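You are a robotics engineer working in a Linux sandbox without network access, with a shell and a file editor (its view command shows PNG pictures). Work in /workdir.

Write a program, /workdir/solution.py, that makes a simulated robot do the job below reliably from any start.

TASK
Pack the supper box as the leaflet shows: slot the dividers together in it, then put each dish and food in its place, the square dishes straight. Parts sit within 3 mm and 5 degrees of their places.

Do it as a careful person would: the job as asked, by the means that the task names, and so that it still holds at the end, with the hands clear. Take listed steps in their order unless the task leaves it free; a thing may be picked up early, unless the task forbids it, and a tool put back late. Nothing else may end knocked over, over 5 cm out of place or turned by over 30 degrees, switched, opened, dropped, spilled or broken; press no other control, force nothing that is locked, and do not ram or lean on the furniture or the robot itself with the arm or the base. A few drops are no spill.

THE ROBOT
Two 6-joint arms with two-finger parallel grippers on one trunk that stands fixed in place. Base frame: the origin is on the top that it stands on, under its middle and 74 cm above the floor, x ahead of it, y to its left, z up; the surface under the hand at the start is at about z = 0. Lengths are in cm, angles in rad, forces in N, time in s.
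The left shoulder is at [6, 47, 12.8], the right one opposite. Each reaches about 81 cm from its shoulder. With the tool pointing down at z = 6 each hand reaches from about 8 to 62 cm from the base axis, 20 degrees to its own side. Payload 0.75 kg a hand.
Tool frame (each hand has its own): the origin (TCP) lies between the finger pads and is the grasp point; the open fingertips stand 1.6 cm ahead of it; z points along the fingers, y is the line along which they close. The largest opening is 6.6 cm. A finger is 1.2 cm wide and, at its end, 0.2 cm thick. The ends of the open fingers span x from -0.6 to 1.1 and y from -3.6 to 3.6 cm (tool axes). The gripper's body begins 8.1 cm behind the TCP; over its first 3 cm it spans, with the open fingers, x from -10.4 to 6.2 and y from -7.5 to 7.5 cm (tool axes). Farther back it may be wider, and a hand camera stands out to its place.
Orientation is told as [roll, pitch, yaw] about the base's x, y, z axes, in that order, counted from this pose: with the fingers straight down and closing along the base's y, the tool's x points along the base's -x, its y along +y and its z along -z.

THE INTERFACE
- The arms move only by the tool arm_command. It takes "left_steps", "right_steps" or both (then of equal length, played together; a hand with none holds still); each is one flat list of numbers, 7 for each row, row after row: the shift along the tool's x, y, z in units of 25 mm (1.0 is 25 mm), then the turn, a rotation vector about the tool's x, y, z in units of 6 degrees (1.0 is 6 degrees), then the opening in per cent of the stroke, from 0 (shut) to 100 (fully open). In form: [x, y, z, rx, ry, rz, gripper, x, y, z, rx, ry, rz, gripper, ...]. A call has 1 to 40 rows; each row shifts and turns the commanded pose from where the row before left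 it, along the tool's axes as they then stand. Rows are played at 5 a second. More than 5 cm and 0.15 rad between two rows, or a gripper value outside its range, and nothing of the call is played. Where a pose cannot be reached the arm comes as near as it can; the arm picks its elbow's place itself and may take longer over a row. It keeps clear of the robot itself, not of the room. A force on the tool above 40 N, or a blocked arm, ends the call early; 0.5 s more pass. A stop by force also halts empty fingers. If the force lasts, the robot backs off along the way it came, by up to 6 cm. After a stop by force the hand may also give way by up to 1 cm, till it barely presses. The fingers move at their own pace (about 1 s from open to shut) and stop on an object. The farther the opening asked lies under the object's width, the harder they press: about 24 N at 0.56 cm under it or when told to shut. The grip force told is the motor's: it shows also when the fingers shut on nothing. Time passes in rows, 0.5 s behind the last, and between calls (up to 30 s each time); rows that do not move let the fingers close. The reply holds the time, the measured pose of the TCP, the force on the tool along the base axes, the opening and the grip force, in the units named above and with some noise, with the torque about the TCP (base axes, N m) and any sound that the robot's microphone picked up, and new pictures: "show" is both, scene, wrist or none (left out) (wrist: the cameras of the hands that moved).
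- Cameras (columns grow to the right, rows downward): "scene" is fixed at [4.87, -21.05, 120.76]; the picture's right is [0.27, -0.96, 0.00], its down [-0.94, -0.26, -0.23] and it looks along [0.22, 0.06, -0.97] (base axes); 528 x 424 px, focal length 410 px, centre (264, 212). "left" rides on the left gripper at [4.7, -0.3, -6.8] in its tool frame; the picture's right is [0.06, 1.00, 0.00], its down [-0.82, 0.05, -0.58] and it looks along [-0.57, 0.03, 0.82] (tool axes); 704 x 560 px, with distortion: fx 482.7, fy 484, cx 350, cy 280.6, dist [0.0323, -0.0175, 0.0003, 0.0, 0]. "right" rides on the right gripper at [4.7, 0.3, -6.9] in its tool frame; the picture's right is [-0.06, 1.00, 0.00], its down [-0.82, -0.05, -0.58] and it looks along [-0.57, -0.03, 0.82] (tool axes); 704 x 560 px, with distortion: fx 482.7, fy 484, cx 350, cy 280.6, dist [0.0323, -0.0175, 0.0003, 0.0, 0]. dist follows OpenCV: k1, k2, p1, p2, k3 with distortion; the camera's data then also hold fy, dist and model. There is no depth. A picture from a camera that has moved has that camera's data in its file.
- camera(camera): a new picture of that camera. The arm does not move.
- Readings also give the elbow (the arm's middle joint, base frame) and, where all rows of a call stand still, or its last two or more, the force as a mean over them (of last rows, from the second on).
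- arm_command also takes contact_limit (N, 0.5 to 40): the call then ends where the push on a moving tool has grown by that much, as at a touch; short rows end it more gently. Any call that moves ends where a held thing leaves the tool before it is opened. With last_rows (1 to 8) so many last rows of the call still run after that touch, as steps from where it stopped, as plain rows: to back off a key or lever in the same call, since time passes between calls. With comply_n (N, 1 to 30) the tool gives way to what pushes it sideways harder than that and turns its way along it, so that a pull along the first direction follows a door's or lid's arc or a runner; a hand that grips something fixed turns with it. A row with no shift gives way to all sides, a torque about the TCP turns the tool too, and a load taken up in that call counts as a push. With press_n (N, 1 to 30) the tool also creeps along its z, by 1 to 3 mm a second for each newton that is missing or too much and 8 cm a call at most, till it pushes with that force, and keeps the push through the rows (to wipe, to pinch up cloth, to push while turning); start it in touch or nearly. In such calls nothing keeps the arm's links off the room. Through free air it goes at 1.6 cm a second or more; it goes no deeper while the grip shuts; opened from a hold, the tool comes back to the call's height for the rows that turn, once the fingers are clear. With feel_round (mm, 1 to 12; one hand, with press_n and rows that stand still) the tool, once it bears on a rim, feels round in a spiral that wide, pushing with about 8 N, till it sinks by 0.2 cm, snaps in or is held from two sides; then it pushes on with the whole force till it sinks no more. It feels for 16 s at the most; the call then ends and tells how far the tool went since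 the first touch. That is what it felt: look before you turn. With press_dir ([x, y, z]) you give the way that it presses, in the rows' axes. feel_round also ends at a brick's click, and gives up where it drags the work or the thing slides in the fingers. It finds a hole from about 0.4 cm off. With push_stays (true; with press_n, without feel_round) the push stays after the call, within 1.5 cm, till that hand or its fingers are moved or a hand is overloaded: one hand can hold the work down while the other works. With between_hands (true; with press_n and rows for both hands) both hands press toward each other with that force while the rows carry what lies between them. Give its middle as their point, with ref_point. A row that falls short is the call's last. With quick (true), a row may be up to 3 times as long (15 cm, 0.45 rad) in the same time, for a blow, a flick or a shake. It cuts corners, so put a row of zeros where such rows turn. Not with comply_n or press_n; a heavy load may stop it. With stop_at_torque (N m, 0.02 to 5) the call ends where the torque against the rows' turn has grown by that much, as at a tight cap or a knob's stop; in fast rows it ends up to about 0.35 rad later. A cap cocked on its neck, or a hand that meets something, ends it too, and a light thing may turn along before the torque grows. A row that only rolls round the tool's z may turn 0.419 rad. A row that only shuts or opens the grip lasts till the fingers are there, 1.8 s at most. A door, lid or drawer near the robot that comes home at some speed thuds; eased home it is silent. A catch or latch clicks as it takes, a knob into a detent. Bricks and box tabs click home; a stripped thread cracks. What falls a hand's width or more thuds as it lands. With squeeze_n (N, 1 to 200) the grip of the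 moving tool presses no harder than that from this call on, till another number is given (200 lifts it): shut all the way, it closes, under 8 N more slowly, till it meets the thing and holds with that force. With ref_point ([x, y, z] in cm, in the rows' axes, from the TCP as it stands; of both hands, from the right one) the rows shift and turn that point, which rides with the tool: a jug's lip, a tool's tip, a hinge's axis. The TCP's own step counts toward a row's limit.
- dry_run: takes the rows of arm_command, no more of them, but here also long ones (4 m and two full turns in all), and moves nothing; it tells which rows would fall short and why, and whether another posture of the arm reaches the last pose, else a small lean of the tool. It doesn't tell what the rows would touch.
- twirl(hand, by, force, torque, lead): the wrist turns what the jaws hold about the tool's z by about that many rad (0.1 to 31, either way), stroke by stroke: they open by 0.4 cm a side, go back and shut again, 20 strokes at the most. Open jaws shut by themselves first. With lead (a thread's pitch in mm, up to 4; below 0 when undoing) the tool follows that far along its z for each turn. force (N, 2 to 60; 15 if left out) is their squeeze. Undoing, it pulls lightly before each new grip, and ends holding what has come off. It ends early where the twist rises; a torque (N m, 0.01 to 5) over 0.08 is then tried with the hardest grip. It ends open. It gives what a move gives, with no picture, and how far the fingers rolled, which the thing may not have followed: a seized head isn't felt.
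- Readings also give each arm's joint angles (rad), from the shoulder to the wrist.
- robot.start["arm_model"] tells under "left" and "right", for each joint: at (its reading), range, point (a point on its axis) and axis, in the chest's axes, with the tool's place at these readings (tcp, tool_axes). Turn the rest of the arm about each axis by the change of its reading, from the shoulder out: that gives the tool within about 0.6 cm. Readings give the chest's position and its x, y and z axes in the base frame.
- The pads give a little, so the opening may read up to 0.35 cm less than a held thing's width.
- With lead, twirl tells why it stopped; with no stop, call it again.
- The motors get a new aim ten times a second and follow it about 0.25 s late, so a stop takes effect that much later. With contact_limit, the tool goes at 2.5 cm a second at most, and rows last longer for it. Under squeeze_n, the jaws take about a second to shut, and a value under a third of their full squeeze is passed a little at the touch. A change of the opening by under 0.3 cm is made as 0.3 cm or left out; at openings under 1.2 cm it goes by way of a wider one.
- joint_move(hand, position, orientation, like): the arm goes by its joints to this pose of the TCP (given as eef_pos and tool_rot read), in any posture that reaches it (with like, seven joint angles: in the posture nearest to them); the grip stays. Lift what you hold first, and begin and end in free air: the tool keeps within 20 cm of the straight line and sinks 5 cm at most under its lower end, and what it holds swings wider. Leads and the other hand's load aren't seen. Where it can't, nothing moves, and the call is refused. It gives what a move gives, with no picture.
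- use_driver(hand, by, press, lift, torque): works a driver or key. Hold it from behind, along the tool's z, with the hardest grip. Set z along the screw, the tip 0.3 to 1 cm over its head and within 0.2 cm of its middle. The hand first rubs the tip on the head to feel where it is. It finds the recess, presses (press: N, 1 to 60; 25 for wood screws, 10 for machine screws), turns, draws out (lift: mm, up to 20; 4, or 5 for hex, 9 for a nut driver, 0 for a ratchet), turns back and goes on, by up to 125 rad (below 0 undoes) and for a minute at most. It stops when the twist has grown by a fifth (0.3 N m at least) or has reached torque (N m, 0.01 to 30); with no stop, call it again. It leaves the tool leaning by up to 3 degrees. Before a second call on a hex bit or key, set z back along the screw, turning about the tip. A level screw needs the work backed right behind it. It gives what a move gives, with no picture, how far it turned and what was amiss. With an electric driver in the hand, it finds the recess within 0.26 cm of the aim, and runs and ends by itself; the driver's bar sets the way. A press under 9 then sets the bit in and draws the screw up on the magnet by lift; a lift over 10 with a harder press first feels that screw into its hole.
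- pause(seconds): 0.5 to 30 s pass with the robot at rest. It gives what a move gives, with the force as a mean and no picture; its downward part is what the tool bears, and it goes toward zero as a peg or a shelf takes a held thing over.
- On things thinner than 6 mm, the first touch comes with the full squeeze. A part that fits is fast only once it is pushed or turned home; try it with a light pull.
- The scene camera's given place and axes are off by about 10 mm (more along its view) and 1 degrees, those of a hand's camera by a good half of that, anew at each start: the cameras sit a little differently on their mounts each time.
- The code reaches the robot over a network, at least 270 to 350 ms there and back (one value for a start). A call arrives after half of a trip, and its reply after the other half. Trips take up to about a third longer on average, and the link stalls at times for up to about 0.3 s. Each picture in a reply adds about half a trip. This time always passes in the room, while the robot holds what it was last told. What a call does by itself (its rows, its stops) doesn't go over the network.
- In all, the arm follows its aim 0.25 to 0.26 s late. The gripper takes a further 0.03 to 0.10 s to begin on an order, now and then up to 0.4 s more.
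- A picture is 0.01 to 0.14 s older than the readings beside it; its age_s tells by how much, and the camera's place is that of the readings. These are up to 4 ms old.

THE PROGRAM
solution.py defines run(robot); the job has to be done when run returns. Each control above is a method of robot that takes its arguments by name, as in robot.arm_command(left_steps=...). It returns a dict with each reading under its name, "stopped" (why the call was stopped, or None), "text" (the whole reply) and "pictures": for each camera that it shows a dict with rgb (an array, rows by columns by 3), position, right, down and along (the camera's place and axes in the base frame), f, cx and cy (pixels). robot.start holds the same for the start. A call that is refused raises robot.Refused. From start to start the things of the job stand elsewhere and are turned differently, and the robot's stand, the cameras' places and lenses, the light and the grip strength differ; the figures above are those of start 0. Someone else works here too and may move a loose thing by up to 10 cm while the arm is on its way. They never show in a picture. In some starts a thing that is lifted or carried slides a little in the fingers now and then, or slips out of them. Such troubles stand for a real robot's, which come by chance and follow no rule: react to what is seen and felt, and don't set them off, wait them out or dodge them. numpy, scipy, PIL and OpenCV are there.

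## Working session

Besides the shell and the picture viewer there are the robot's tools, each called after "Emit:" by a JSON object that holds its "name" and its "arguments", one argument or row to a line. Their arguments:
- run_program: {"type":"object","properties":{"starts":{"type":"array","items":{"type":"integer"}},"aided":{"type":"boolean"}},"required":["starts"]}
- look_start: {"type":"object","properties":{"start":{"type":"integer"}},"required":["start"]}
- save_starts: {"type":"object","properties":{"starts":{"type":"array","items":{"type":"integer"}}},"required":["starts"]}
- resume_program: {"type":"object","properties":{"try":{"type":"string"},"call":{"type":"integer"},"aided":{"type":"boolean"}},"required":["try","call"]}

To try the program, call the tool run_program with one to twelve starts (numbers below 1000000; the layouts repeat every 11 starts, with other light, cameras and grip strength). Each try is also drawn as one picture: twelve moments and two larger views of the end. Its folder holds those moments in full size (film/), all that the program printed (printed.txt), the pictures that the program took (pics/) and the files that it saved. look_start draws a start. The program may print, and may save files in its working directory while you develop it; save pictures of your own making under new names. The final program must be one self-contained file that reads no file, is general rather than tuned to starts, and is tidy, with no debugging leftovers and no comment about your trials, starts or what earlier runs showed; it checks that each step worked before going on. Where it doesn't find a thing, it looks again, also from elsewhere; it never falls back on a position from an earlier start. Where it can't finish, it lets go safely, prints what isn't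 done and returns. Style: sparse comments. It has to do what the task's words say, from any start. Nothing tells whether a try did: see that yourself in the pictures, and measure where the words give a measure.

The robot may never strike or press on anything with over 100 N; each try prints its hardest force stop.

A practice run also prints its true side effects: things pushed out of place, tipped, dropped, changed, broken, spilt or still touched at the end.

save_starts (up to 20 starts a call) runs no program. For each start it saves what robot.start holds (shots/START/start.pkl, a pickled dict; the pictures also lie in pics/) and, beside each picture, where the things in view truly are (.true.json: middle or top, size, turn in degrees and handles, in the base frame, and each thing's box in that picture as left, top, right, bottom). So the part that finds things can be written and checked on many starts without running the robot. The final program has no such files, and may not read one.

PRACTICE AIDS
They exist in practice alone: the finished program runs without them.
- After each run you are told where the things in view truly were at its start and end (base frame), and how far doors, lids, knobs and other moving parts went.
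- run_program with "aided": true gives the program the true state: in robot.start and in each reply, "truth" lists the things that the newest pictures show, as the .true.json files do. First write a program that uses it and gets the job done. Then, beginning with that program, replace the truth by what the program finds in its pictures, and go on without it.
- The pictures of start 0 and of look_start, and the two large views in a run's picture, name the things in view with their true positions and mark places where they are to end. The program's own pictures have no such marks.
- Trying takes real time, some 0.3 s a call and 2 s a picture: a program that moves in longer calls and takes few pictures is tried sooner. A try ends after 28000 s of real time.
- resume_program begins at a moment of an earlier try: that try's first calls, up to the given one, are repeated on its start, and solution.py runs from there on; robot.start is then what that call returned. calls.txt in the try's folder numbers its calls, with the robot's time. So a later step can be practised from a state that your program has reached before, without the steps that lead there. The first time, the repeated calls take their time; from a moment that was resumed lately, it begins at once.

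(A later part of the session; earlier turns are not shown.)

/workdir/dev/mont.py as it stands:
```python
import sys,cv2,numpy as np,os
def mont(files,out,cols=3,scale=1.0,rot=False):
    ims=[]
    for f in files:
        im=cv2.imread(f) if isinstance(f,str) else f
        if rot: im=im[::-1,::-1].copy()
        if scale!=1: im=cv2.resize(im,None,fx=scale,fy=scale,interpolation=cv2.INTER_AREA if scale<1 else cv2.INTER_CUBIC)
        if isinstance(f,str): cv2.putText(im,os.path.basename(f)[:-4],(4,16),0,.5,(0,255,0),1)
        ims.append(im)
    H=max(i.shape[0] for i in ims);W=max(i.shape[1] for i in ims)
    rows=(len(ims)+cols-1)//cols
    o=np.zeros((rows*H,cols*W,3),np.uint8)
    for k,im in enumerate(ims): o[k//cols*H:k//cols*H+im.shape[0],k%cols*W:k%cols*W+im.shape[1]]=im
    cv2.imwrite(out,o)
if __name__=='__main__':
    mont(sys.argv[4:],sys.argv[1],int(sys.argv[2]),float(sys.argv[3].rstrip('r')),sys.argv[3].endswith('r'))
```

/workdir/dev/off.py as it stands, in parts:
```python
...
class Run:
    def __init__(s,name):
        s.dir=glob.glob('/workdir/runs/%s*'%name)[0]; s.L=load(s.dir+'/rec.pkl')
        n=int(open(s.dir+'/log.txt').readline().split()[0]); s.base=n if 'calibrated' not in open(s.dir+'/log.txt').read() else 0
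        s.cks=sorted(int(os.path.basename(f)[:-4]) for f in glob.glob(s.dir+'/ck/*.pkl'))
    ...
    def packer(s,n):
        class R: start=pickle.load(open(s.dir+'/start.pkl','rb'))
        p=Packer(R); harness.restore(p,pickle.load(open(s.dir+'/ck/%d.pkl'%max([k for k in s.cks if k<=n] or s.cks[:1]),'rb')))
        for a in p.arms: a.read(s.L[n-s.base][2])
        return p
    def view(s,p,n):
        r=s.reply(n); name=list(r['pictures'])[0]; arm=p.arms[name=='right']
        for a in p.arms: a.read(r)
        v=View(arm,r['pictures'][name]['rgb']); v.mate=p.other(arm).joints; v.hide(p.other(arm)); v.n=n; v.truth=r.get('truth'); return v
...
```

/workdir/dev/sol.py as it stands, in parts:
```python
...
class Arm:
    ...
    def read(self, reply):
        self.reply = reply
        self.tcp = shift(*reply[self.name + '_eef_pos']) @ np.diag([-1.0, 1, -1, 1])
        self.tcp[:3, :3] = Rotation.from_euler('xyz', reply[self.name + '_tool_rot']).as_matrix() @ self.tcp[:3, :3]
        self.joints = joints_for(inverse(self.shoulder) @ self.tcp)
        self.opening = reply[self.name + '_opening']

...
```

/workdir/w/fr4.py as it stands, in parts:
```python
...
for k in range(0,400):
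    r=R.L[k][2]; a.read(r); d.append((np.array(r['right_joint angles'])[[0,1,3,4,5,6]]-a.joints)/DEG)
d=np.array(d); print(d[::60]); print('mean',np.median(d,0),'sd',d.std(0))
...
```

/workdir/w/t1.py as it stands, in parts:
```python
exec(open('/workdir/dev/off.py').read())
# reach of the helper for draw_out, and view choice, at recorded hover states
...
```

Emit:
{"name": "run_program", "arguments": {
  "starts": [55,56,57,58,59,60,61,62,63,64,65],
  "aided": true
}}

```text
start 55: the program ran to its end; ended at 890 s after 409 calls; force stops 0; side effects: none; picture: runs/047_start55/film.png
truly, at the start (base frame, cm): lacquer supper box middle [37.7, -15.2, 2.2], turned -67.0 degrees; long divider middle [43.3, 18.2, 2.4], turned -99.0 degrees; short divider middle [34.5, 19.6, 2.4], turned -99.0 degrees; short divider middle [38.9, 18.9, 2.4], turned -99.0 degrees; little blue bowl middle [11.2, 3.5, 1.3], turned -157.0 degrees; square white dish middle [3.3, 16.6, 0.9], turned 41.0 degrees; square green dish middle [17.5, 17.6, 0.9], turned -172.0 degrees; simmered radish round middle [49.9, -35.9, 1.6], turned -104.0 degrees; grilled salmon piece middle [47.9, -42.1, 1.2], turned 10.0 degrees; rolled omelette slice middle [29.3, -63.6, 1.2], turned 1.0 degrees; moulded rice cake middle [20.5, -58.0, 1.9], turned 84.0 degrees; lidded soy pot middle [35.1, -45.0, 3.7], turned 158.0 degrees; pink bean sweet middle [42.5, -61.2, 1.6], turned -164.0 degrees; divider rack middle [38.9, 18.9, 0.8], turned -99.0 degrees; food board middle [32.4, -46.0, 0.6], turned -90.0 degrees; leaflet middle [65.6, -13.1, 13.3], turned -90.0 degrees
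truly, at the end (base frame, cm): lacquer supper box middle [37.7, -15.1, 2.2], turned -67.0 degrees; long divider middle [37.7, -15.1, 2.4], turned -67.0 degrees; short divider middle [35.9, -10.9, 2.4], turned -157.0 degrees; short divider middle [39.5, -19.3, 2.4], turned 23.0 degrees; little blue bowl middle [11.2, 3.5, 1.3], turned -157.0 degrees; square white dish middle [3.3, 16.6, 0.9], turned 41.0 degrees; square green dish middle [17.5, 17.6, 0.9], turned -172.0 degrees; simmered radish round middle [49.9, -35.9, 1.6], turned -104.0 degrees; grilled salmon piece middle [47.9, -42.1, 1.2], turned 10.0 degrees; rolled omelette slice middle [29.3, -63.6, 1.2], turned 1.0 degrees; moulded rice cake middle [20.5, -58.0, 1.9], turned 84.0 degrees; lidded soy pot middle [35.1, -45.0, 3.7], turned 158.0 degrees; pink bean sweet middle [42.5, -61.2, 1.6], turned -164.0 degrees; divider rack middle [38.9, 18.9, 0.8], turned -99.0 degrees; leaflet middle [65.6, -13.1, 13.3], turned -90.0 degrees; food board middle [32.4, -46.0, 0.6], turned -90.0 degrees

start 56: the program ran to its end; ended at 670 s after 323 calls; force stops 0; side effects: none; picture: runs/047_start56/film.png
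truly, at the start (base frame, cm): lacquer supper box middle [41.9, 1.3, 2.2], turned 91.0 degrees; long divider middle [49.5, 31.8, 2.4], turned -110.0 degrees; short divider middle [41.0, 34.9, 2.4], turned -110.0 degrees; short divider middle [45.3, 33.3, 2.4], turned -110.0 degrees; little blue bowl middle [24.4, 20.2, 1.3], turned 7.0 degrees; square white dish middle [11.6, 18.5, 0.9], turned 17.0 degrees; square green dish middle [19.0, 37.7, 0.9], turned -124.0 degrees; simmered radish round middle [41.7, -46.1, 1.6], turned 33.0 degrees; grilled salmon piece middle [26.3, -26.1, 1.2], turned 135.0 degrees; rolled omelette slice middle [49.4, -29.5, 1.2], turned -7.0 degrees; moulded rice cake middle [25.2, -42.6, 1.9], turned -141.0 degrees; lidded soy pot middle [33.3, -21.4, 3.7], turned 54.0 degrees; pink bean sweet middle [24.8, -34.1, 1.6], turned 8.0 degrees; divider rack middle [45.3, 33.3, 0.8], turned -110.0 degrees; food board middle [37.4, -31.0, 0.6], turned -90.0 degrees; leaflet middle [67.0, 5.3, 13.3], turned -91.0 degrees
truly, at the end (base frame, cm): lacquer supper box middle [41.9, 1.3, 2.2], turned 91.0 degrees; long divider middle [41.9, 1.4, 2.4], turned -89.0 degrees; short divider middle [41.8, 5.9, 2.4], turned -179.0 degrees; short divider middle [41.9, -3.2, 2.4], turned -179.0 degrees; little blue bowl middle [24.4, 20.2, 1.3], turned 7.0 degrees; square white dish middle [11.6, 18.5, 0.9], turned 17.0 degrees; square green dish middle [19.0, 37.7, 0.9], turned -124.0 degrees; simmered radish round middle [41.7, -46.1, 1.6], turned 33.0 degrees; grilled salmon piece middle [26.3, -26.1, 1.2], turned 135.0 degrees; rolled omelette slice middle [49.4, -29.5, 1.2], turned -7.0 degrees; moulded rice cake middle [25.2, -42.6, 1.9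], turned -141.0 degrees; lidded soy pot middle [33.3, -21.4, 3.7], turned 54.0 degrees; pink bean sweet middle [24.8, -34.1, 1.6], turned 8.0 degrees; leaflet middle [67.0, 5.3, 13.3], turned -91.0 degrees; food board middle [37.4, -31.0, 0.6], turned -90.0 degrees; divider rack middle [45.3, 33.3, 0.8], turned -110.0 degrees

start 57: the program ran to its end; ended at 724 s after 321 calls; force stops 0; side effects: none; picture: runs/047_start57/film.png
truly, at the start (base frame, cm): lacquer supper box middle [26.3, -14.7, 2.2], turned 177.0 degrees; long divider middle [47.5, 14.8, 2.4], turned -109.0 degrees; short divider middle [39.0, 17.7, 2.4], turned -109.0 degrees; short divider middle [43.3, 16.2, 2.4], turned -109.0 degrees; little blue bowl middle [12.7, 27.1, 1.3], turned -144.0 degrees; square white dish middle [28.1, 7.2, 0.9], turned 108.0 degrees; square green dish middle [12.4, 6.3, 0.9], turned 88.0 degrees; simmered radish round middle [20.9, -49.3, 1.6], turned -160.0 degrees; grilled salmon piece middle [49.4, -37.3, 1.2], turned 175.0 degrees; rolled omelette slice middle [45.2, -27.6, 1.2], turned -174.0 degrees; moulded rice cake middle [44.9, -55.5, 1.9], turned -159.0 degrees; lidded soy pot middle [25.7, -60.6, 1.9], turned 0.0 degrees; pink bean sweet middle [15.8, -36.0, 1.6], turned -152.0 degrees; food board middle [33.2, -44.8, 0.6], turned -91.0 degrees; divider rack middle [43.3, 16.2, 0.8], turned -109.0 degrees; leaflet middle [65.2, -13.3, 13.3], turned -93.0 degrees
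truly, at the end (base frame, cm): lacquer supper box middle [26.3, -14.6, 2.2], turned 177.0 degrees; long divider middle [26.3, -14.6, 2.4], turned 177.0 degrees; short divider middle [30.9, -14.9, 2.4], turned -93.0 degrees; short divider middle [21.8, -14.3, 2.4], turned -93.0 degrees; little blue bowl middle [12.7, 27.1, 1.3], turned -144.0 degrees; square white dish middle [28.1, 7.2, 0.9], turned 108.0 degrees; square green dish middle [12.4, 6.3, 0.9], turned 88.0 degrees; rolled omelette slice middle [45.2, -27.6, 1.2], turned -174.0 degrees; moulded rice cake middle [44.9, -55.5, 1.9], turned -159.0 degrees; lidded soy pot middle [25.7, -60.6, 1.9], turned 0.0 degrees; pink bean sweet middle [15.8, -36.0, 1.6], turned -152.0 degrees; leaflet middle [65.2, -13.3, 13.3], turned -93.0 degrees; food board middle [33.2, -44.8, 0.6], turned -91.0 degrees; divider rack middle [43.0, 16.3, 0.8], turned -109.0 degrees

start 58: the program ran to its end; ended at 965 s after 419 calls; force stops 0; side effects: none; picture: runs/047_start58/film.png
truly, at the start (base frame, cm): lacquer supper box middle [26.9, -14.2, 2.2], turned 161.0 degrees; long divider middle [52.1, 16.0, 2.4], turned -96.0 degrees; short divider middle [43.2, 17.0, 2.4], turned -96.0 degrees; short divider middle [47.6, 16.5, 2.4], turned -96.0 degrees; little blue bowl middle [50.7, -5.7, 1.3], turned -124.0 degrees; square white dish middle [14.9, 10.7, 0.9], turned 180.0 degrees; square green dish middle [21.4, 32.7, 0.9], turned -134.0 degrees; simmered radish round middle [58.8, -54.8, 1.7], turned -72.0 degrees; grilled salmon piece middle [36.2, -46.2, 2.4], turned -37.0 degrees; rolled omelette slice middle [47.4, -63.1, 1.2], turned 33.0 degrees; moulded rice cake middle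 [24.6, -35.6, 1.9], turned 7.0 degrees; lidded soy pot middle [52.6, -33.9, 1.9], turned -73.0 degrees; pink bean sweet middle [48.5, -50.8, 2.8], turned 169.0 degrees; pickled plums jar middle [73.9, 44.0, 4.3], turned -78.0 degrees; food board middle [43.5, -49.1, 0.6], turned -71.0 degrees; rice seasoning jar middle [72.7, 35.0, 4.8], turned -96.0 degrees
truly, at the end (base frame, cm): lacquer supper box middle [26.6, -14.0, 2.2], turned 161.0 degrees; long divider middle [26.6, -14.1, 2.4], turned -19.0 degrees; short divider middle [22.3, -12.6, 2.4], turned -109.0 degrees; short divider middle [30.9, -15.6, 2.4], turned -109.0 degrees; little blue bowl middle [50.7, -5.7, 1.3], turned -124.0 degrees; square white dish middle [14.9, 10.7, 0.9], turned 180.0 degrees; square green dish middle [21.4, 32.7, 0.9], turned -134.0 degrees; simmered radish round middle [58.8, -54.8, 1.7], turned -72.0 degrees; grilled salmon piece middle [36.2, -46.2, 2.4], turned -37.0 degrees; rolled omelette slice middle [47.4, -63.1, 1.2], turned 33.0 degrees; moulded rice cake middle [24.6, -35.6, 1.9], turned 7.0 degrees; food board middle [43.5, -49.1, 0.6], turned -71.0 degrees; divider rack middle [47.7, 16.5, 0.8], turned -96.0 degrees; leaflet middle [69.0, -4.5, 13.3], turned -95.0 degrees
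Looking round: the right arm was stopped (out of reach).

start 59: the program ran to its end; ended at 814 s after 320 calls; force stops 0; side effects: none; picture: runs/047_start59/film.png
truly, at the start (base frame, cm): lacquer supper box middle [27.1, -10.3, 2.2], turned 160.0 degrees; long divider middle [47.2, 20.6, 2.4], turned -92.0 degrees; short divider middle [38.2, 21.0, 2.4], turned -92.0 degrees; short divider middle [42.7, 20.8, 2.4], turned -92.0 degrees; little blue bowl middle [25.8, 11.0, 1.3], turned 110.0 degrees; square green dish middle [14.3, 31.2, 0.9], turned 169.0 degrees; simmered radish round middle [16.0, -37.5, 1.6], turned -15.0 degrees; grilled salmon piece middle [36.8, -41.4, 2.4], turned -146.0 degrees; rolled omelette slice middle [35.3, -58.1, 1.2], turned -173.0 degrees; moulded rice cake middle [42.7, -50.0, 2.6], turned -168.0 degrees; lidded soy pot middle [44.9, -36.1, 2.5], turned 78.0 degrees; pink bean sweet middle [18.4, -29.4, 1.6], turned 50.0 degrees; food board middle [32.4, -41.0, 0.6], turned -90.0 degrees; divider rack middle [42.7, 20.8, 0.8], turned -92.0 degrees; leaflet middle [60.7, -11.7, 13.3], turned -86.0 degrees
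truly, at the end (base frame, cm): lacquer supper box middle [27.1, -10.3, 2.2], turned 160.0 degrees; long divider middle [27.0, -10.3, 2.4], turned -20.0 degrees; short divider middle [22.8, -8.7, 2.4], turned -110.0 degrees; short divider middle [31.3, -11.8, 2.4], turned -110.0 degrees; little blue bowl middle [25.8, 11.0, 1.3], turned 110.0 degrees; square white dish middle [31.2, 27.2, 0.9], turned 177.0 degrees; square green dish middle [14.3, 31.2, 0.9], turned 169.0 degrees; simmered radish round middle [16.0, -37.5, 1.6], turned -15.0 degrees; grilled salmon piece middle [36.8, -41.4, 2.4], turned -146.0 degrees; rolled omelette slice middle [35.3, -58.1, 1.2], turned -173.0 degrees; moulded rice cake middle [42.7, -50.0, 2.6], turned -168.0 degrees; lidded soy pot middle [44.9, -36.1, 2.5], turned 78.0 degrees; pink bean sweet middle [18.4, -29.4, 1.6], turned 50.0 degrees; food board middle [32.4, -41.0, 0.6], turned -90.0 degrees; leaflet middle [60.7, -11.7, 13.3], turned -86.0 degrees; divider rack middle [42.9, 20.8, 0.8], turned -92.0 degrees

start 60: the program ran to its end; ended at 156 s after 71 calls; force stops 0; side effects: none; picture: runs/047_start60/film.png
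truly, at the start (base frame, cm): lacquer supper box middle [30.0, -14.3, 2.2], turned -84.0 degrees; long divider middle [37.5, 15.8, 2.4], turned -107.0 degrees; short divider middle [28.9, 18.4, 2.4], turned -107.0 degrees; short divider middle [33.2, 17.1, 2.4], turned -107.0 degrees; little blue bowl middle [8.8, 6.1, 1.3], turned -67.0 degrees; square white dish middle [55.8, 8.6, 0.9], turned 78.0 degrees; square green dish middle [16.2, 19.7, 0.9], turned 14.0 degrees; simmered radish round middle [29.7, -62.3, 1.6], turned -46.0 degrees; grilled salmon piece middle [46.3, -20.6, 1.2], turned -51.0 degrees; rolled omelette slice middle [18.2, -33.1, 1.2], turned 30.0 degrees; moulded rice cake middle [45.9, -27.7, 1.9], turned 77.0 degrees; lidded soy pot middle [45.3, -36.4, 2.5], turned 134.0 degrees; pink bean sweet middle [18.7, -41.4, 1.6], turned -163.0 degrees; divider rack middle [33.2, 17.1, 0.8], turned -107.0 degrees; food board middle [32.4, -46.0, 0.6], turned -90.0 degrees; leaflet middle [63.4, -20.8, 13.3], turned -95.0 degrees
truly, at the end (base frame, cm): lacquer supper box middle [30.0, -14.3, 2.2], turned -84.0 degrees; long divider middle [30.0, -14.3, 5.6], turned -83.0 degrees; short divider middle [29.0, 18.4, 2.4], turned -107.0 degrees; short divider middle [33.3, 17.1, 2.4], turned -107.0 degrees; little blue bowl middle [8.8, 6.1, 1.3], turned -67.0 degrees; square white dish middle [55.8, 8.6, 0.9], turned 78.0 degrees; square green dish middle [16.2, 19.7, 0.9], turned 14.0 degrees; simmered radish round middle [29.7, -62.3, 1.6], turned -46.0 degrees; grilled salmon piece middle [46.3, -20.6, 1.2], turned -51.0 degrees; rolled omelette slice middle [18.2, -33.1, 1.2], turned 30.0 degrees; moulded rice cake middle [45.9, -27.7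, 1.9], turned 77.0 degrees; lidded soy pot middle [45.3, -36.4, 2.5], turned 134.0 degrees; pink bean sweet middle [18.7, -41.4, 1.6], turned -163.0 degrees; food board middle [32.4, -46.0, 0.6], turned -90.0 degrees; divider rack middle [33.3, 17.1, 0.8], turned -107.0 degrees; leaflet middle [63.4, -20.8, 13.3], turned -95.0 degrees
Looking round: the right arm was stopped (out of reach).
Looking round: the right arm was stopped (out of reach).
Looking round: the right arm was stopped (out of reach).
Looking round: the right arm was stopped (out of reach).
Looking round: the right arm was stopped (out of reach).

start 61: the program ran to its end; ended at 1047 s after 447 calls; force stops 0; side effects: none; picture: runs/047_start61/film.png
truly, at the start (base frame, cm): lacquer supper box middle [35.4, -6.4, 2.2], turned -82.0 degrees; long divider middle [52.1, 21.4, 2.4], turned -80.0 degrees; short divider middle [43.3, 19.9, 2.4], turned -80.0 degrees; short divider middle [47.7, 20.6, 2.4], turned -80.0 degrees; little blue bowl middle [44.4, 36.0, 1.3], turned 21.0 degrees; square white dish middle [19.6, 14.8, 0.9], turned -82.0 degrees; square green dish middle [19.6, 33.4, 0.9], turned 29.0 degrees; simmered radish round middle [40.1, -56.7, 1.6], turned 143.0 degrees; grilled salmon piece middle [55.6, -14.4, 1.2], turned -62.0 degrees; rolled omelette slice middle [42.9, -30.6, 2.4], turned 16.0 degrees; moulded rice cake middle [21.5, -28.3, 1.9], turned 13.0 degrees; lidded soy pot middle [24.8, -51.3, 2.5], turned 36.0 degrees; pink bean sweet middle [50.0, -28.9, 1.6], turned 44.0 degrees; divider rack middle [47.7, 20.6, 0.8], turned -80.0 degrees; food board middle [37.4, -41.0, 0.6], turned -90.0 degrees; leaflet middle [70.2, -14.3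, 13.3], turned -89.0 degrees
truly, at the end (base frame, cm): lacquer supper box middle [35.4, -6.3, 2.2], turned -82.0 degrees; long divider middle [35.4, -6.3, 2.4], turned -82.0 degrees; short divider middle [34.7, -1.8, 2.4], turned 8.0 degrees; short divider middle [36.0, -10.8, 2.4], turned -172.0 degrees; little blue bowl middle [44.4, 36.0, 1.3], turned 21.0 degrees; square white dish middle [19.6, 14.8, 0.9], turned -82.0 degrees; square green dish middle [19.6, 33.4, 0.9], turned 29.0 degrees; simmered radish round middle [40.1, -56.7, 1.6], turned 143.0 degrees; grilled salmon piece middle [55.6, -14.4, 1.2], turned -62.0 degrees; rolled omelette slice middle [42.9, -30.6, 2.4], turned 16.0 degrees; moulded rice cake middle [21.5, -28.3, 1.9], turned 13.0 degrees; lidded soy pot middle [24.8, -51.3, 2.5], turned 36.0 degrees; pink bean sweet middle [50.0, -28.9, 1.6], turned 44.0 degrees; divider rack middle [48.1, 20.7, 0.8], turned -81.0 degrees

start 62: the program ran to its end; ended at 756 s after 322 calls; force stops 0; side effects: none; picture: runs/047_start62/film.png
truly, at the start (base frame, cm): lacquer supper box middle [27.9, -10.2, 2.2], turned 74.0 degrees; long divider middle [50.3, 25.3, 2.4], turned -87.0 degrees; short divider middle [41.3, 24.8, 2.4], turned -87.0 degrees; short divider middle [45.8, 25.0, 2.4], turned -87.0 degrees; little blue bowl middle [50.1, -12.8, 1.3], turned -24.0 degrees; square white dish middle [67.9, 17.5, 0.9], turned 19.0 degrees; square green dish middle [14.1, 22.5, 0.9], turned 81.0 degrees; simmered radish round middle [26.1, -32.9, 1.6], turned -70.0 degrees; grilled salmon piece middle [54.5, -28.5, 1.2], turned 172.0 degrees; rolled omelette slice middle [33.8, -52.1, 2.4], turned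 4.0 degrees; moulded rice cake middle [25.0, -51.9, 1.9], turned 127.0 degrees; lidded soy pot middle [51.4, -45.7, 2.5], turned -42.0 degrees; pink bean sweet middle [49.1, -36.5, 1.6], turned 12.0 degrees; food board middle [37.4, -41.0, 0.6], turned -90.0 degrees; divider rack middle [45.8, 25.0, 0.8], turned -87.0 degrees; leaflet middle [68.1, -11.1, 13.3], turned -89.0 degrees
truly, at the end (base frame, cm): lacquer supper box middle [27.9, -10.1, 2.2], turned 74.0 degrees; long divider middle [27.9, -10.1, 2.4], turned -106.0 degrees; short divider middle [29.1, -5.7, 2.4], turned 164.0 degrees; short divider middle [26.7, -14.5, 2.4], turned -16.0 degrees; little blue bowl middle [50.1, -12.8, 1.3], turned -24.0 degrees; square white dish middle [67.9, 17.5, 0.9], turned 19.0 degrees; square green dish middle [14.1, 22.5, 0.9], turned 81.0 degrees; simmered radish round middle [26.1, -32.9, 1.6], turned -70.0 degrees; grilled salmon piece middle [54.5, -28.5, 1.2], turned 172.0 degrees; rolled omelette slice middle [33.8, -52.1, 2.4], turned 4.0 degrees; moulded rice cake middle [25.0, -51.9, 1.9], turned 127.0 degrees; lidded soy pot middle [51.4, -45.7, 2.5], turned -42.0 degrees; pink bean sweet middle [49.1, -36.5, 1.6], turned 12.0 degrees; divider rack middle [46.0, 25.0, 0.8], turned -87.0 degrees

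start 63: the program ran to its end; ended at 648 s after 285 calls; force stops 0; side effects: none; picture: runs/047_start63/film.png
truly, at the start (base frame, cm): lacquer supper box middle [23.1, 7.2, 2.2], turned -7.0 degrees; long divider middle [51.1, 29.6, 2.4], turned -89.0 degrees; short divider middle [42.1, 29.5, 2.4], turned -89.0 degrees; short divider middle [46.6, 29.6, 2.4], turned -89.0 degrees; little blue bowl middle [30.1, 25.1, 1.3], turned 2.0 degrees; square white dish middle [15.8, 30.5, 0.9], turned -146.0 degrees; square green dish middle [23.5, 40.2, 0.9], turned -71.0 degrees; grilled salmon piece middle [49.0, -6.1, 1.2], turned -166.0 degrees; rolled omelette slice middle [20.4, -15.7, 1.2], turned -51.0 degrees; moulded rice cake middle [39.8, -17.9, 3.1], turned 25.0 degrees; lidded soy pot middle [38.7, -28.6, 3.7], turned 100.0 degrees; pink bean sweet middle [20.0, -36.3, 1.6], turned -29.0 degrees; food board middle [32.4, -26.0, 0.6], turned -90.0 degrees; divider rack middle [46.6, 29.6, 0.8], turned -89.0 degrees; leaflet middle [66.0, 7.0, 13.3], turned -90.0 degrees
truly, at the end (base frame, cm): lacquer supper box middle [23.1, 7.1, 2.2], turned -7.0 degrees; long divider middle [23.1, 7.2, 2.4], turned 173.0 degrees; short divider middle [27.6, 6.6, 2.4], turned -97.0 degrees; short divider middle [18.6, 7.7, 2.4], turned 83.0 degrees; little blue bowl middle [30.1, 25.1, 1.3], turned 2.0 degrees; square white dish middle [15.8, 30.5, 0.9], turned -146.0 degrees; square green dish middle [23.5, 40.2, 0.9], turned -71.0 degrees; simmered radish round middle [45.3, -29.5, 1.6], turned 108.0 degrees; grilled salmon piece middle [49.0, -6.1, 1.2], turned -166.0 degrees; rolled omelette slice middle [20.4, -15.7, 1.2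], turned -51.0 degrees; moulded rice cake middle [39.8, -17.9, 3.1], turned 25.0 degrees; lidded soy pot middle [38.7, -28.6, 3.7], turned 100.0 degrees; pink bean sweet middle [20.0, -36.3, 1.6], turned -29.0 degrees; divider rack middle [46.6, 29.6, 0.8], turned -89.0 degrees; leaflet middle [66.0, 7.0, 13.3], turned -90.0 degrees; food board middle [32.4, -26.0, 0.6], turned -90.0 degrees

start 64: the program ran to its end; ended at 610 s after 273 calls; force stops 0; side effects: none; picture: runs/047_start64/film.png
truly, at the start (base frame, cm): lacquer supper box middle [38.1, 1.9, 2.2], turned -177.0 degrees; long divider middle [53.2, 34.9, 2.4], turned -86.0 degrees; short divider middle [44.3, 34.4, 2.4], turned -86.0 degrees; short divider middle [48.7, 34.6, 2.4], turned -86.0 degrees; little blue bowl middle [28.6, 18.2, 1.3], turned -42.0 degrees; square white dish middle [22.9, 30.3, 0.9], turned -29.0 degrees; square green dish middle [25.0, 46.6, 0.9], turned -127.0 degrees; simmered radish round middle [23.9, -37.1, 1.6], turned -108.0 degrees; grilled salmon piece middle [49.9, -16.1, 1.2], turned -88.0 degrees; rolled omelette slice middle [33.9, -19.6, 2.1], turned 43.0 degrees; moulded rice cake middle [42.9, -25.1, 3.1], turned 123.0 degrees; lidded soy pot middle [52.4, -29.3, 2.5], turned -108.0 degrees; pink bean sweet middle [31.3, -45.0, 2.8], turned -31.0 degrees; divider rack middle [48.7, 34.6, 0.8], turned -86.0 degrees; food board middle [37.4, -33.1, 0.6], turned -91.0 degrees; leaflet middle [68.2, 0.2, 13.3], turned -94.0 degrees
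truly, at the end (base frame, cm): lacquer supper box middle [38.1, 2.0, 2.2], turned -176.0 degrees; long divider middle [38.0, 2.0, 2.4], turned 3.0 degrees; short divider middle [42.6, 2.2, 2.4], turned -86.0 degrees; short divider middle [33.5, 1.6, 2.4], turned 94.0 degrees; little blue bowl middle [28.6, 18.2, 1.3], turned -42.0 degrees; square white dish middle [22.9, 30.3, 0.9], turned -29.0 degrees; square green dish middle [25.0, 46.6, 0.9], turned -127.0 degrees; simmered radish round middle [23.9, -37.1, 1.6], turned -108.0 degrees; grilled salmon piece middle [49.9, -16.1, 1.2], turned -88.0 degrees; rolled omelette slice middle [33.9, -19.6, 2.1], turned 43.0 degrees; moulded rice cake middle [42.9, -25.1, 3.1], turned 123.0 degrees; lidded soy pot middle [52.4, -29.3, 2.5], turned -108.0 degrees; pink bean sweet middle [31.3, -45.0, 2.8], turned -31.0 degrees; leaflet middle [68.2, 0.2, 13.3], turned -94.0 degrees; divider rack middle [49.1, 34.6, 0.8], turned -87.0 degrees; food board middle [37.4, -33.1, 0.6], turned -91.0 degrees

start 65: the program ran to its end; ended at 884 s after 374 calls; force stops 0; side effects: none; picture: runs/047_start65/film.png
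truly, at the start (base frame, cm): lacquer supper box middle [31.5, -14.6, 2.2], turned -32.0 degrees; long divider middle [43.3, 16.6, 2.4], turned -105.0 degrees; short divider middle [34.6, 18.9, 2.4], turned -105.0 degrees; short divider middle [38.9, 17.8, 2.4], turned -105.0 degrees; little blue bowl middle [20.8, 6.9, 1.3], turned 92.0 degrees; square white dish middle [14.1, 25.8, 0.9], turned 133.0 degrees; square green dish middle [61.6, 13.2, 0.9], turned 110.0 degrees; simmered radish round middle [53.8, -39.3, 1.6], turned 3.0 degrees; grilled salmon piece middle [53.1, -19.1, 1.2], turned 175.0 degrees; rolled omelette slice middle [24.3, -34.1, 1.2], turned 177.0 degrees; moulded rice cake middle [29.8, -49.8, 3.1], turned -72.0 degrees; lidded soy pot middle [37.6, -45.6, 3.7], turned -126.0 degrees; pink bean sweet middle [23.8, -41.0, 1.6], turned -24.0 degrees; food board middle [38.0, -47.0, 0.6], turned -90.0 degrees; divider rack middle [38.9, 17.8, 0.8], turned -105.0 degrees; leaflet middle [67.9, -17.6, 13.3], turned -87.0 degrees
truly, at the end (base frame, cm): lacquer supper box middle [31.4, -14.3, 2.2], turned -32.0 degrees; long divider middle [31.4, -14.3, 2.4], turned -32.0 degrees; short divider middle [27.6, -11.9, 2.4], turned -122.0 degrees; short divider middle [35.2, -16.8, 2.4], turned 58.0 degrees; little blue bowl middle [20.8, 6.9, 1.3], turned 92.0 degrees; square white dish middle [14.1, 25.8, 0.9], turned 133.0 degrees; square green dish middle [61.6, 13.2, 0.9], turned 110.0 degrees; simmered radish round middle [53.8, -39.3, 1.6], turned 3.0 degrees; grilled salmon piece middle [53.1, -19.1, 1.2], turned 175.0 degrees; rolled omelette slice middle [24.3, -34.1, 1.2], turned 177.0 degrees; moulded rice cake middle [29.8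, -49.8, 3.1], turned -72.0 degrees; lidded soy pot middle [37.6, -45.6, 3.7], turned -126.0 degrees; pink bean sweet middle [23.8, -41.0, 1.6], turned -24.0 degrees; food board middle [38.0, -47.0, 0.6], turned -90.0 degrees; divider rack middle [39.2, 17.7, 0.8], turned -105.0 degrees
```

```bash
cd /workdir; for d in runs/047_*; do echo == $d; grep -E " (ends|PRINT|CRASH|seat|over) " $d/log.txt | awk '{$2="";$3="";print}' | grep -v "ends before" | cut -c1-130; done
```

```text
== runs/047_start55
59   ends after [[ 13.44 -0.02 -0.31] [-13.36 -0.03 -0.22]] [ True True]
151   ends after [[ 8.86 0.14 -0.1 ] [-8.94 -0.08 -0.24]] [ True True]
168   seat 2.91 1.98
168   over 0.27 right 0.00 <-4.60 2.91 4.20 y180.0 t180.0>
344   ends after [[-9.11 0.08 -0.19] [ 8.69 0. -0.38]] [ True True]
368   seat 3.20 1.91
368   over 0.42 right 0.00 <4.60 3.20 4.20 y180.0 t180.0>
389   seat -1.27 0.22
389   over 0.05 right 0.00 <4.60 -1.27 4.20 y-180.0 t180.0>
== runs/047_start56
54   ends after [[ 13.34 0.06 -0.43] [-13.46 -0.02 -0.35]] [ True True]
134   ends after [[ 8.88 -0.15 -0.38] [-8.92 -0.12 -0.22]] [ True True]
157   seat 0.50 1.65
157   over 0.54 right 10.00 <-4.60 0.50 4.20 y-0.0 t170.0>
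279   ends after [[-8.7 0.04 -0.11] [ 9.09 0.1 -0.24]] [ True True]
300   seat 3.20 1.76
300   over 0.69 left 0.00 <4.60 3.20 4.20 y-0.0 t180.0>
== runs/047_start57
87   ends after [[ 13.3 -0.17 -0.18] [-13.49 -0.08 -0.7 ]] [ True True]
164   ends after [[ 8.93 -0.2 -0.19] [-8.85 -0.1 -1. ]] [ True True]
183   seat 3.20 2.20
183   over 0.38 right 0.00 <-4.60 3.20 4.20 y180.0 t180.0>
273   ends after [[ 8.85 -0.04 -0.37] [-8.95 -0.02 -0.23]] [ True True]
296   seat 3.20 1.63
296   over 0.42 right 0.00 <4.60 3.20 4.20 y180.0 t180.0>
== runs/047_start58
75   ends after [[ 13.39 -0.02 -0.35] [-13.41 0.04 -0.41]] [ True True]
267   ends after [[-8.9 -0.03 -0.01] [ 8.88 0. -0.85]] [ True True]
289   seat -3.20 3.01
289   over 0.40 right 0.00 <-4.60 -3.20 4.20 y-0.0 t180.0>
353   PRINT Looking round: the right arm was stopped (out of reach).
371   ends after [[-8.94 0.07 -0.2 ] [ 8.86 0.09 -0.44]] [ True True]
392   seat -3.20 2.24
392   over 0.40 right 0.00 <4.60 -3.20 4.20 y-0.0 t180.0>
== runs/047_start59
52   ends after [[ 13.45 0.01 -0.57] [-13.34 -0.01 0.05]] [ True False]
55   over 2.40 right 0.00 <-13.80 -0.00 4.40 y-0.0 t180.0>
99   ends after [[ 13.44 -0.04 -0.29] [-13.36 -0.02 -0.33]] [ True True]
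184   ends after [[-8.85 -0.06 -0.32] [ 8.95 0. -0.19]] [ True True]
202   seat -3.20 2.17
202   over 0.41 right 0.00 <-4.60 -3.20 4.20 y180.0 t180.0>
276   ends after [[-8.88 -0. -0.42] [ 8.92 0.03 -0.27]] [ True True]
297   seat -2.78 1.46
297   over 0.13 right 0.00 <4.60 -2.78 4.20 y180.0 t180.0>
== runs/047_start60
67   PRINT Looking round: the right arm was stopped (out of reach).
68   PRINT Looking round: the right arm was stopped (out of reach).
69   PRINT Looking round: the right arm was stopped (out of reach).
70   PRINT Looking round: the right arm was stopped (out of reach).
71   PRINT Looking round: the right arm was stopped (out of reach).
== runs/047_start61
65   ends after [[ 13.54 -0.03 -0.36] [-13.26 0.03 -0.31]] [ True True]
88   seat 3.20 1.43
88   over 0.15 right 5.00 <3.20 0.00 4.20 y-90.0 t175.0>
225   ends after [[-8.68 0.04 -0.43] [ 9.1 0.12 0.39]] [ True False]
226   over 18.38 left 15.00 <7.00 -9.30 4.40 y90.0 t165.0>
273   ends after [[-9.06 0.02 -0.42] [ 8.74 -0.11 -0.26]] [ True True]
293   seat -1.33 1.44
293   over 0.04 right 0.00 <-4.60 -1.33 4.20 y-180.0 t180.0>
405   ends after [[ 8.86 -0.04 -0.46] [-8.94 0.01 -0.53]] [ True True]
425   seat 3.16 1.40
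425   over 0.59 right 0.00 <4.60 3.16 4.20 y-180.0 t180.0>
== runs/047_start62
54   ends after [[ 13.38 -0.01 -0.19] [-13.41 -0.02 -0.66]] [ True True]
160   ends after [[ 8.98 0.01 -0.23] [-8.82 0.04 -0.41]] [ True True]
183   seat 2.22 1.60
183   over 0.02 right 0.00 <-4.60 2.22 4.20 y-180.0 t180.0>
282   ends after [[-8.91 0.14 -0.08] [ 8.89 0.13 -0.35]] [ True True]
301   seat 3.20 1.80
301   over 0.38 right 0.00 <4.60 3.20 4.20 y180.0 t180.0>
== runs/047_start63
55   ends after [[ 13.47 0.08 -0.35] [-13.33 0.03 -0.68]] [ True True]
131   ends after [[-8.89 -0.16 -0.24] [ 8.9 -0.04 -0.6 ]] [ True True]
154   seat -3.20 2.55
154   over 0.44 left 0.00 <-4.60 -3.20 4.20 y-180.0 t180.0>
241   ends after [[ 8.92 0.03 -0.36] [-8.88 0.01 -0.5 ]] [ True True]
262   seat 1.67 1.44
262   over 0.03 left 0.00 <4.60 1.67 4.20 y180.0 t180.0>
== runs/047_start64
60   ends after [[-13.44 0.03 -0.43] [ 13.36 0.05 -0.07]] [ True True]
136   ends after [[-8.92 -0.02 -0.2 ] [ 8.88 -0.07 -0.33]] [ True True]
155   seat 3.20 1.71
155   over 0.49 left 0.00 <-4.60 3.20 4.20 y-0.0 t180.0>
229   ends after [[ 8.79 0.03 -0.3 ] [-9.01 0.04 -0.28]] [ True True]
249   seat 2.23 1.51
249   over 0.48 left 10.00 <4.60 2.23 4.20 y-0.0 t170.0>
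== runs/047_start65
101   ends after [[ 13.41 0.05 -0.57] [-13.39 0.02 -0.27]] [ True True]
234   ends after [[ 8.89 0.05 -0.33] [-8.91 0.08 -0.57]] [ True True]
255   seat 1.64 1.48
255   over 0.02 right 0.00 <-4.60 1.64 4.20 y0.0 t180.0>
327   ends after [[-8.94 0.02 -0.27] [ 8.86 0.04 -0.29]] [ True True]
349   seat -3.20 2.32
349   over 0.38 right 0.00 <4.60 -3.20 4.20 y0.0 t180.0>
```

```bash
cd /workdir; cat > w/t2.py <<'E'
exec(open('/workdir/dev/off.py').read())
for name in ('047_start60','047_start58'):
    R=Run(name)
    for k,(f,a,r) in enumerate(R.L):
        if r.get('stopped') or 'out of reach' in r.get('text',''):
            print(name,k,f,{x:(len(y)//7 if isinstance(y,list) else y) for x,y in a.items()},r['stopped'],r['text'][:700].replace('\n',' | '))
            p=R.packer(k); print(p.arms[1].joints, R.L[k-1][2]['right_joint angles'], r['right_joint angles'])
E
python3 w/t2.py
```

```text
047_start60 67 arm_command {'right_steps': 29} None time_s: 149.8 | left_eef_pos: [30.24, -13.89, 8.48] | left_tool_rot: [-0.038, -0.726, -1.391] | left_ft_force: [-0.5, 0.4, -0.5] | left_wrist_torque: [-0.06, 0.05, 0.0] | left_opening: 1.31 | left_grip_force: 0.2 | left_joint angles: [1.129, 0.705, 0.0, 1.148, 0.367, 0.621, -0.504] | left_elbow: [16.29, 25.31, 31.79] | right_eef_pos: [14.82, -36.64, 10.84] | right_tool_rot: [-0.635, 0.532, 1.238] | right_ft_force: [-0.2, -1.8, 0.2] | right_wrist_torque: [-0.06, -0.06, -0.04] | right_opening: 6.61 | right_grip_force: 0.0 | right_joint angles: [1.557, -0.246, 0.0, 2.487, -0.449, 1.59, 0.295] | right_elbow: [6.0, -48.5, 43.31] | right hand out of reach, approached as far as the arm can: row 9 (row 9: the arm would meet the robo
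[ 1.56 -0.25  2.49 -0.45  1.59  0.3 ] [2.087, -0.307, 0.0, 2.58, -0.983, 1.63, 0.494] [1.557, -0.246, 0.0, 2.487, -0.449, 1.59, 0.295]
047_start60 68 arm_command {'right_steps': 25} None time_s: 151.0 | left_eef_pos: [30.23, -13.89, 8.49] | left_tool_rot: [-0.038, -0.726, -1.391] | left_ft_force: [0.3, 0.1, 0.1] | left_wrist_torque: [-0.05, -0.01, 0.02] | left_opening: 1.31 | left_grip_force: 0.1 | left_joint angles: [1.129, 0.705, 0.0, 1.147, 0.367, 0.621, -0.504] | left_elbow: [16.29, 25.31, 31.79] | right_eef_pos: [14.81, -36.61, 10.85] | right_tool_rot: [-0.634, 0.53, 1.238] | right_ft_force: [-0.3, -2.8, 0.1] | right_wrist_torque: [-0.04, -0.07, -0.03] | right_opening: 6.61 | right_grip_force: 0.1 | right_joint angles: [1.557, -0.246, 0.0, 2.487, -0.449, 1.59, 0.295] | right_elbow: [5.99, -48.49, 43.39] | right hand out of reach, approached as far as the arm can: row 2 (row 2: the arm would meet the rob
[ 1.56 -0.25  2.49 -0.45  1.59  0.3 ] [1.557, -0.246, 0.0, 2.487, -0.449, 1.59, 0.295] [1.557, -0.246, 0.0, 2.487, -0.449, 1.59, 0.295]
047_start60 69 arm_command {'right_steps': 24} None time_s: 152.2 | left_eef_pos: [30.23, -13.9, 8.5] | left_tool_rot: [-0.037, -0.726, -1.393] | left_ft_force: [-0.4, 1.0, -0.7] | left_wrist_torque: [-0.06, 0.0, 0.01] | left_opening: 1.31 | left_grip_force: 0.0 | left_joint angles: [1.129, 0.705, 0.0, 1.147, 0.367, 0.621, -0.504] | left_elbow: [16.29, 25.31, 31.79] | right_eef_pos: [14.81, -36.59, 10.85] | right_tool_rot: [-0.634, 0.53, 1.238] | right_ft_force: [-1.0, -1.5, 0.4] | right_wrist_torque: [-0.07, -0.08, 0.01] | right_opening: 6.61 | right_grip_force: 0.1 | right_joint angles: [1.557, -0.246, 0.0, 2.485, -0.449, 1.59, 0.295] | right_elbow: [5.99, -48.49, 43.39] | right hand out of reach, approached as far as the arm can: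 row 2 (row 2: the arm would meet the robot'
[ 1.56 -0.25  2.49 -0.45  1.59  0.3 ] [1.557, -0.246, 0.0, 2.487, -0.449, 1.59, 0.295] [1.557, -0.246, 0.0, 2.485, -0.449, 1.59, 0.295]
047_start60 70 arm_command {'right_steps': 22} None time_s: 153.6 | left_eef_pos: [30.23, -13.9, 8.51] | left_tool_rot: [-0.037, -0.726, -1.393] | left_ft_force: [-0.4, 0.5, -0.5] | left_wrist_torque: [-0.02, -0.01, 0.02] | left_opening: 1.31 | left_grip_force: 0.1 | left_joint angles: [1.129, 0.705, 0.0, 1.147, 0.367, 0.621, -0.504] | left_elbow: [16.29, 25.31, 31.79] | right_eef_pos: [14.79, -36.56, 10.86] | right_tool_rot: [-0.634, 0.53, 1.238] | right_ft_force: [-0.7, -1.6, 0.6] | right_wrist_torque: [-0.05, -0.02, -0.01] | right_opening: 6.61 | right_grip_force: 0.0 | right_joint angles: [1.557, -0.246, 0.0, 2.485, -0.449, 1.59, 0.295] | right_elbow: [5.99, -48.49, 43.39] | right hand out of reach, approached as far as the arm can: row 2 (row 2: the arm would meet the ro
[ 1.56 -0.25  2.49 -0.45  1.59  0.3 ] [1.557, -0.246, 0.0, 2.485, -0.449, 1.59, 0.295] [1.557, -0.246, 0.0, 2.485, -0.449, 1.59, 0.295]
047_start60 71 arm_command {'right_steps': 30} None time_s: 155.6 | left_eef_pos: [30.23, -13.91, 8.52] | left_tool_rot: [-0.037, -0.726, -1.393] | left_ft_force: [-0.5, 1.2, -0.7] | left_wrist_torque: [-0.03, -0.01, 0.01] | left_opening: 1.31 | left_grip_force: 0.1 | left_joint angles: [1.129, 0.705, 0.0, 1.147, 0.367, 0.621, -0.504] | left_elbow: [16.29, 25.31, 31.79] | right_eef_pos: [14.78, -36.54, 10.83] | right_tool_rot: [-0.634, 0.533, 1.234] | right_ft_force: [-0.3, -1.7, 0.2] | right_wrist_torque: [-0.07, -0.04, 0.02] | right_opening: 6.61 | right_grip_force: 0.1 | right_joint angles: [1.557, -0.243, 0.0, 2.484, -0.449, 1.59, 0.297] | right_elbow: [6.01, -48.4, 43.41] | right hand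 out of reach, approached as far as the arm can: row 2 (row 2: the arm would meet the ro
[ 1.56 -0.24  2.48 -0.45  1.59  0.3 ] [1.557, -0.246, 0.0, 2.485, -0.449, 1.59, 0.295] [1.557, -0.243, 0.0, 2.484, -0.449, 1.59, 0.297]
047_start58 353 arm_command {'right_steps': 31} None time_s: 823.1 | left_eef_pos: [22.69, -11.75, 8.97] | left_tool_rot: [0.017, 0.578, 1.267] | left_ft_force: [0.2, -0.4, -1.1] | left_wrist_torque: [0.05, -0.01, 0.0] | left_opening: 0.48 | left_grip_force: 33.3 | left_joint angles: [1.175, 0.67, 0.0, 1.133, 0.468, 0.942, 2.234] | left_elbow: [15.02, 25.49, 32.61] | right_eef_pos: [16.18, -38.62, 10.79] | right_tool_rot: [-0.337, 0.654, 1.424] | right_ft_force: [2.1, -1.7, 3.7] | right_wrist_torque: [0.02, 0.04, 0.05] | right_opening: 6.56 | right_grip_force: 0.0 | right_joint angles: [1.318, -0.295, 0.0, 2.489, -0.4, 1.571, -0.093] | right_elbow: [5.2, -49.9, 43.2] | right hand out of reach, approached as far as the arm can: row 12 (row 12: the arm would meet the robot's bod
[ 1.32 -0.29  2.49 -0.4   1.57 -0.09] [2.042, -0.469, 0.0, 2.519, -1.093, 1.503, -0.066] [1.318, -0.295, 0.0, 2.489, -0.4, 1.571, -0.093]
```

```bash
cd /workdir; cat > w/t3.py <<'E'
exec(open('/workdir/dev/off.py').read())
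import re
out=[]
for d in sorted(glob.glob('runs/0[2-4]*')):
    if not os.path.exists(d+'/rec.pkl') or not os.path.exists(d+'/log.txt') or 'out of reach)' not in open(d+'/log.txt').read(): continue
    try: R=Run(os.path.basename(d))
    except Exception as e: print(d,e); continue
    last=-9
    for k,(f,a,r) in enumerate(R.L):
        if 'out of reach' in r.get('text',''):
            if k-last>2:
                t=r['text']; t=t[t.index('hand out of reach')-6:][:330].replace('\n',' | ')
                arm='right' if 'right hand out' in r['text'] else 'left'
                print(d[5:],k,arm,r[arm+'_eef_pos'],r[arm+'_joint angles'],t[55:])
                out.append((d,k,arm,{x:y for x,y in r.items() if x not in('pictures','truth')},a))
            last=k
pickle.dump(out,open('w/oor.pk','wb'))
E
python3 w/t3.py | cut -c1-420
```

```text
025_start38 83 right [6.87, -36.42, 11.76] [1.616, -0.096, 0.0, 2.358, -0.068, 1.78, 1.148] an: row 20 (row 20: the arm would meet the robot's body; short by 0.5 cm and 0.105 rad) | right joints allow a turn about the tool's z of: [1.92, 0.0] | chest position: [0.01, 0.0, 12.81] | chest axes: [[1.0, 0.0, 0.0], [0.0, 1.0, 0.0], [0.0, 0.0, 1.0]]
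029_start49 729 right [3.35, -34.62, 11.83] [2.244, 0.099, 0.0, 2.316, -0.3, 1.864, 0.476] an: row 2 (row 2: the arm would meet the robot's body; short by 0.7 cm and 0.105 rad) | right joints allow a turn about the tool's z of: [2.443, -3.491] | chest position: [-0.01, 0.01, 12.79] | chest axes: [[1.0, 0.0, 0.0], [0.0, 1.0, 0.0], [0.0, 0.0, 1.0]]
029_start49 739 right [17.66, -35.17, 4.2] [0.778, -0.417, 0.0, 2.651, 0.016, 0.925, -0.962] an: row 3 (row 3: the arm would meet the robot's body; short by 0.4 cm and 0.0 rad) | right joints allow a turn about the tool's z of: [1.571, 0.0] | chest position: [-0.01, 0.01, 12.79] | chest axes: [[1.0, 0.0, 0.0], [0.0, 1.0, 0.0], [0.0, 0.0, 1.0]]
029_start49 746 right [17.74, -35.85, 5.72] [0.757, -0.478, 0.0, 2.632, 0.002, 1.007, 2.18] an: row 6 (row 6: the arm would meet the robot's body; short by 0.7 cm and 0.0 rad) | right joints allow a turn about the tool's z of: [0.873, 0.0] | chest position: [-0.01, 0.01, 12.79] | chest axes: [[1.0, 0.0, 0.0], [0.0, 1.0, 0.0], [0.0, 0.0, 1.0]]
029_start49 756 right [17.53, -35.13, 4.31] [0.791, -0.421, 0.0, 2.649, 0.009, 0.932, -0.948] an: row 3 (row 3: the arm would meet the robot's body; short by 0.3 cm and 0.0 rad) | right joints allow a turn about the tool's z of: [1.571, 0.0] | chest position: [-0.01, 0.01, 12.79] | chest axes: [[1.0, 0.0, 0.0], [0.0, 1.0, 0.0], [0.0, 0.0, 1.0]]
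029_start49 766 right [17.59, -35.23, 4.38] [0.791, -0.428, 0.0, 2.651, 0.003, 0.934, -0.942] an: row 3 (row 3: the arm would meet the robot's body; short by 0.4 cm and 0.0 rad) | right joints allow a turn about the tool's z of: [1.571, 0.0] | chest position: [-0.01, 0.01, 12.79] | chest axes: [[1.0, 0.0, 0.0], [0.0, 1.0, 0.0], [0.0, 0.0, 1.0]]
039_start55 502 left [43.32, -19.36, 13.97] [0.967, 1.159, 0.0, 0.279, 0.552, 0.735, 2.445]  can: row 23 (row 23: the arm is stretched; short by 0.5 cm and 0.0 rad) | right_eef_pos: [33.99, -25.98, 6.04] | right_tool_rot: [0.019, -0.182, 0.079] | right_ft_force: [1.4, 1.6, 21.1] | right_wrist_torque: [-0.25, 0.06, -0.05] | right_opening: 2.02 | right_grip_force: 0.0 | right_joint 
039_start60 670 right [19.03, -41.31, 8.3] [0.595, -0.44, 0.0, 2.532, -0.136, 1.29, -0.218] an: row 2 (row 2: the arm would meet the robot's body; short by 0.4 cm and 0.0 rad) | right joints allow a turn about the tool's z of: [1.047, 0.0] | chest position: [-0.01, -0.0, 12.8] | chest axes: [[1.0, 0.0, 0.0], [0.0, 1.0, 0.0], [0.0, 0.0, 1.0]]
039_start64 1020 left [4.88, 60.22, 34.81] [-1.84, -0.609, 0.0, 1.702, 0.141, 2.11, -3.053]  can: row 1 (row 1: joint 6 at its end (1 is at the shoulder); short by 0.9 cm and 0.017 rad) | right_eef_pos: [29.73, -47.69, 26.41] | right_tool_rot: [0.017, -0.262, -0.009] | right_ft_force: [0.0, 0.6, 0.1] | right_wrist_torque: [0.02, 0.01, 0.0] | right_opening: 6.57 | right_grip_forc
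041_start55 101 left [34.97, -13.57, 7.62] [1.115, 0.688, 0.0, 1.4, 1.649, 0.028, -1.724]  can: row 1 (row 1: the arm can't take that pose from this posture; short by 0.4 cm and 0.017 rad) | right_eef_pos: [13.85, -24.85, 23.31] | right_tool_rot: [-0.977, 0.281, 1.475] | right_ft_force: [0.0, 0.7, 0.4] | right_wrist_torque: [0.01, -0.03, -0.01] | right_opening: 6.59 | right_gr
047_start58 353 right [16.18, -38.62, 10.79] [1.318, -0.295, 0.0, 2.489, -0.4, 1.571, -0.093] an: row 12 (row 12: the arm would meet the robot's body; short by 1.1 cm and 0.14 rad) | right joints allow a turn about the tool's z of: [0.0, -2.443] | chest position: [-0.02, -0.0, 12.8] | chest axes: [[1.0, 0.0, 0.0], [0.0, 1.0, 0.0], [0.0, 0.0, 1.0]]
047_start60 67 right [14.82, -36.64, 10.84] [1.557, -0.246, 0.0, 2.487, -0.449, 1.59, 0.295] an: row 9 (row 9: the arm would meet the robot's body; short by 0.6 cm and 0.087 rad) | right joints allow a turn about the tool's z of: [2.618, -3.316] | chest position: [-0.01, -0.0, 12.8] | chest axes: [[1.0, 0.0, 0.0], [0.0, 1.0, 0.0], [0.0, 0.0, 1.0]]
```

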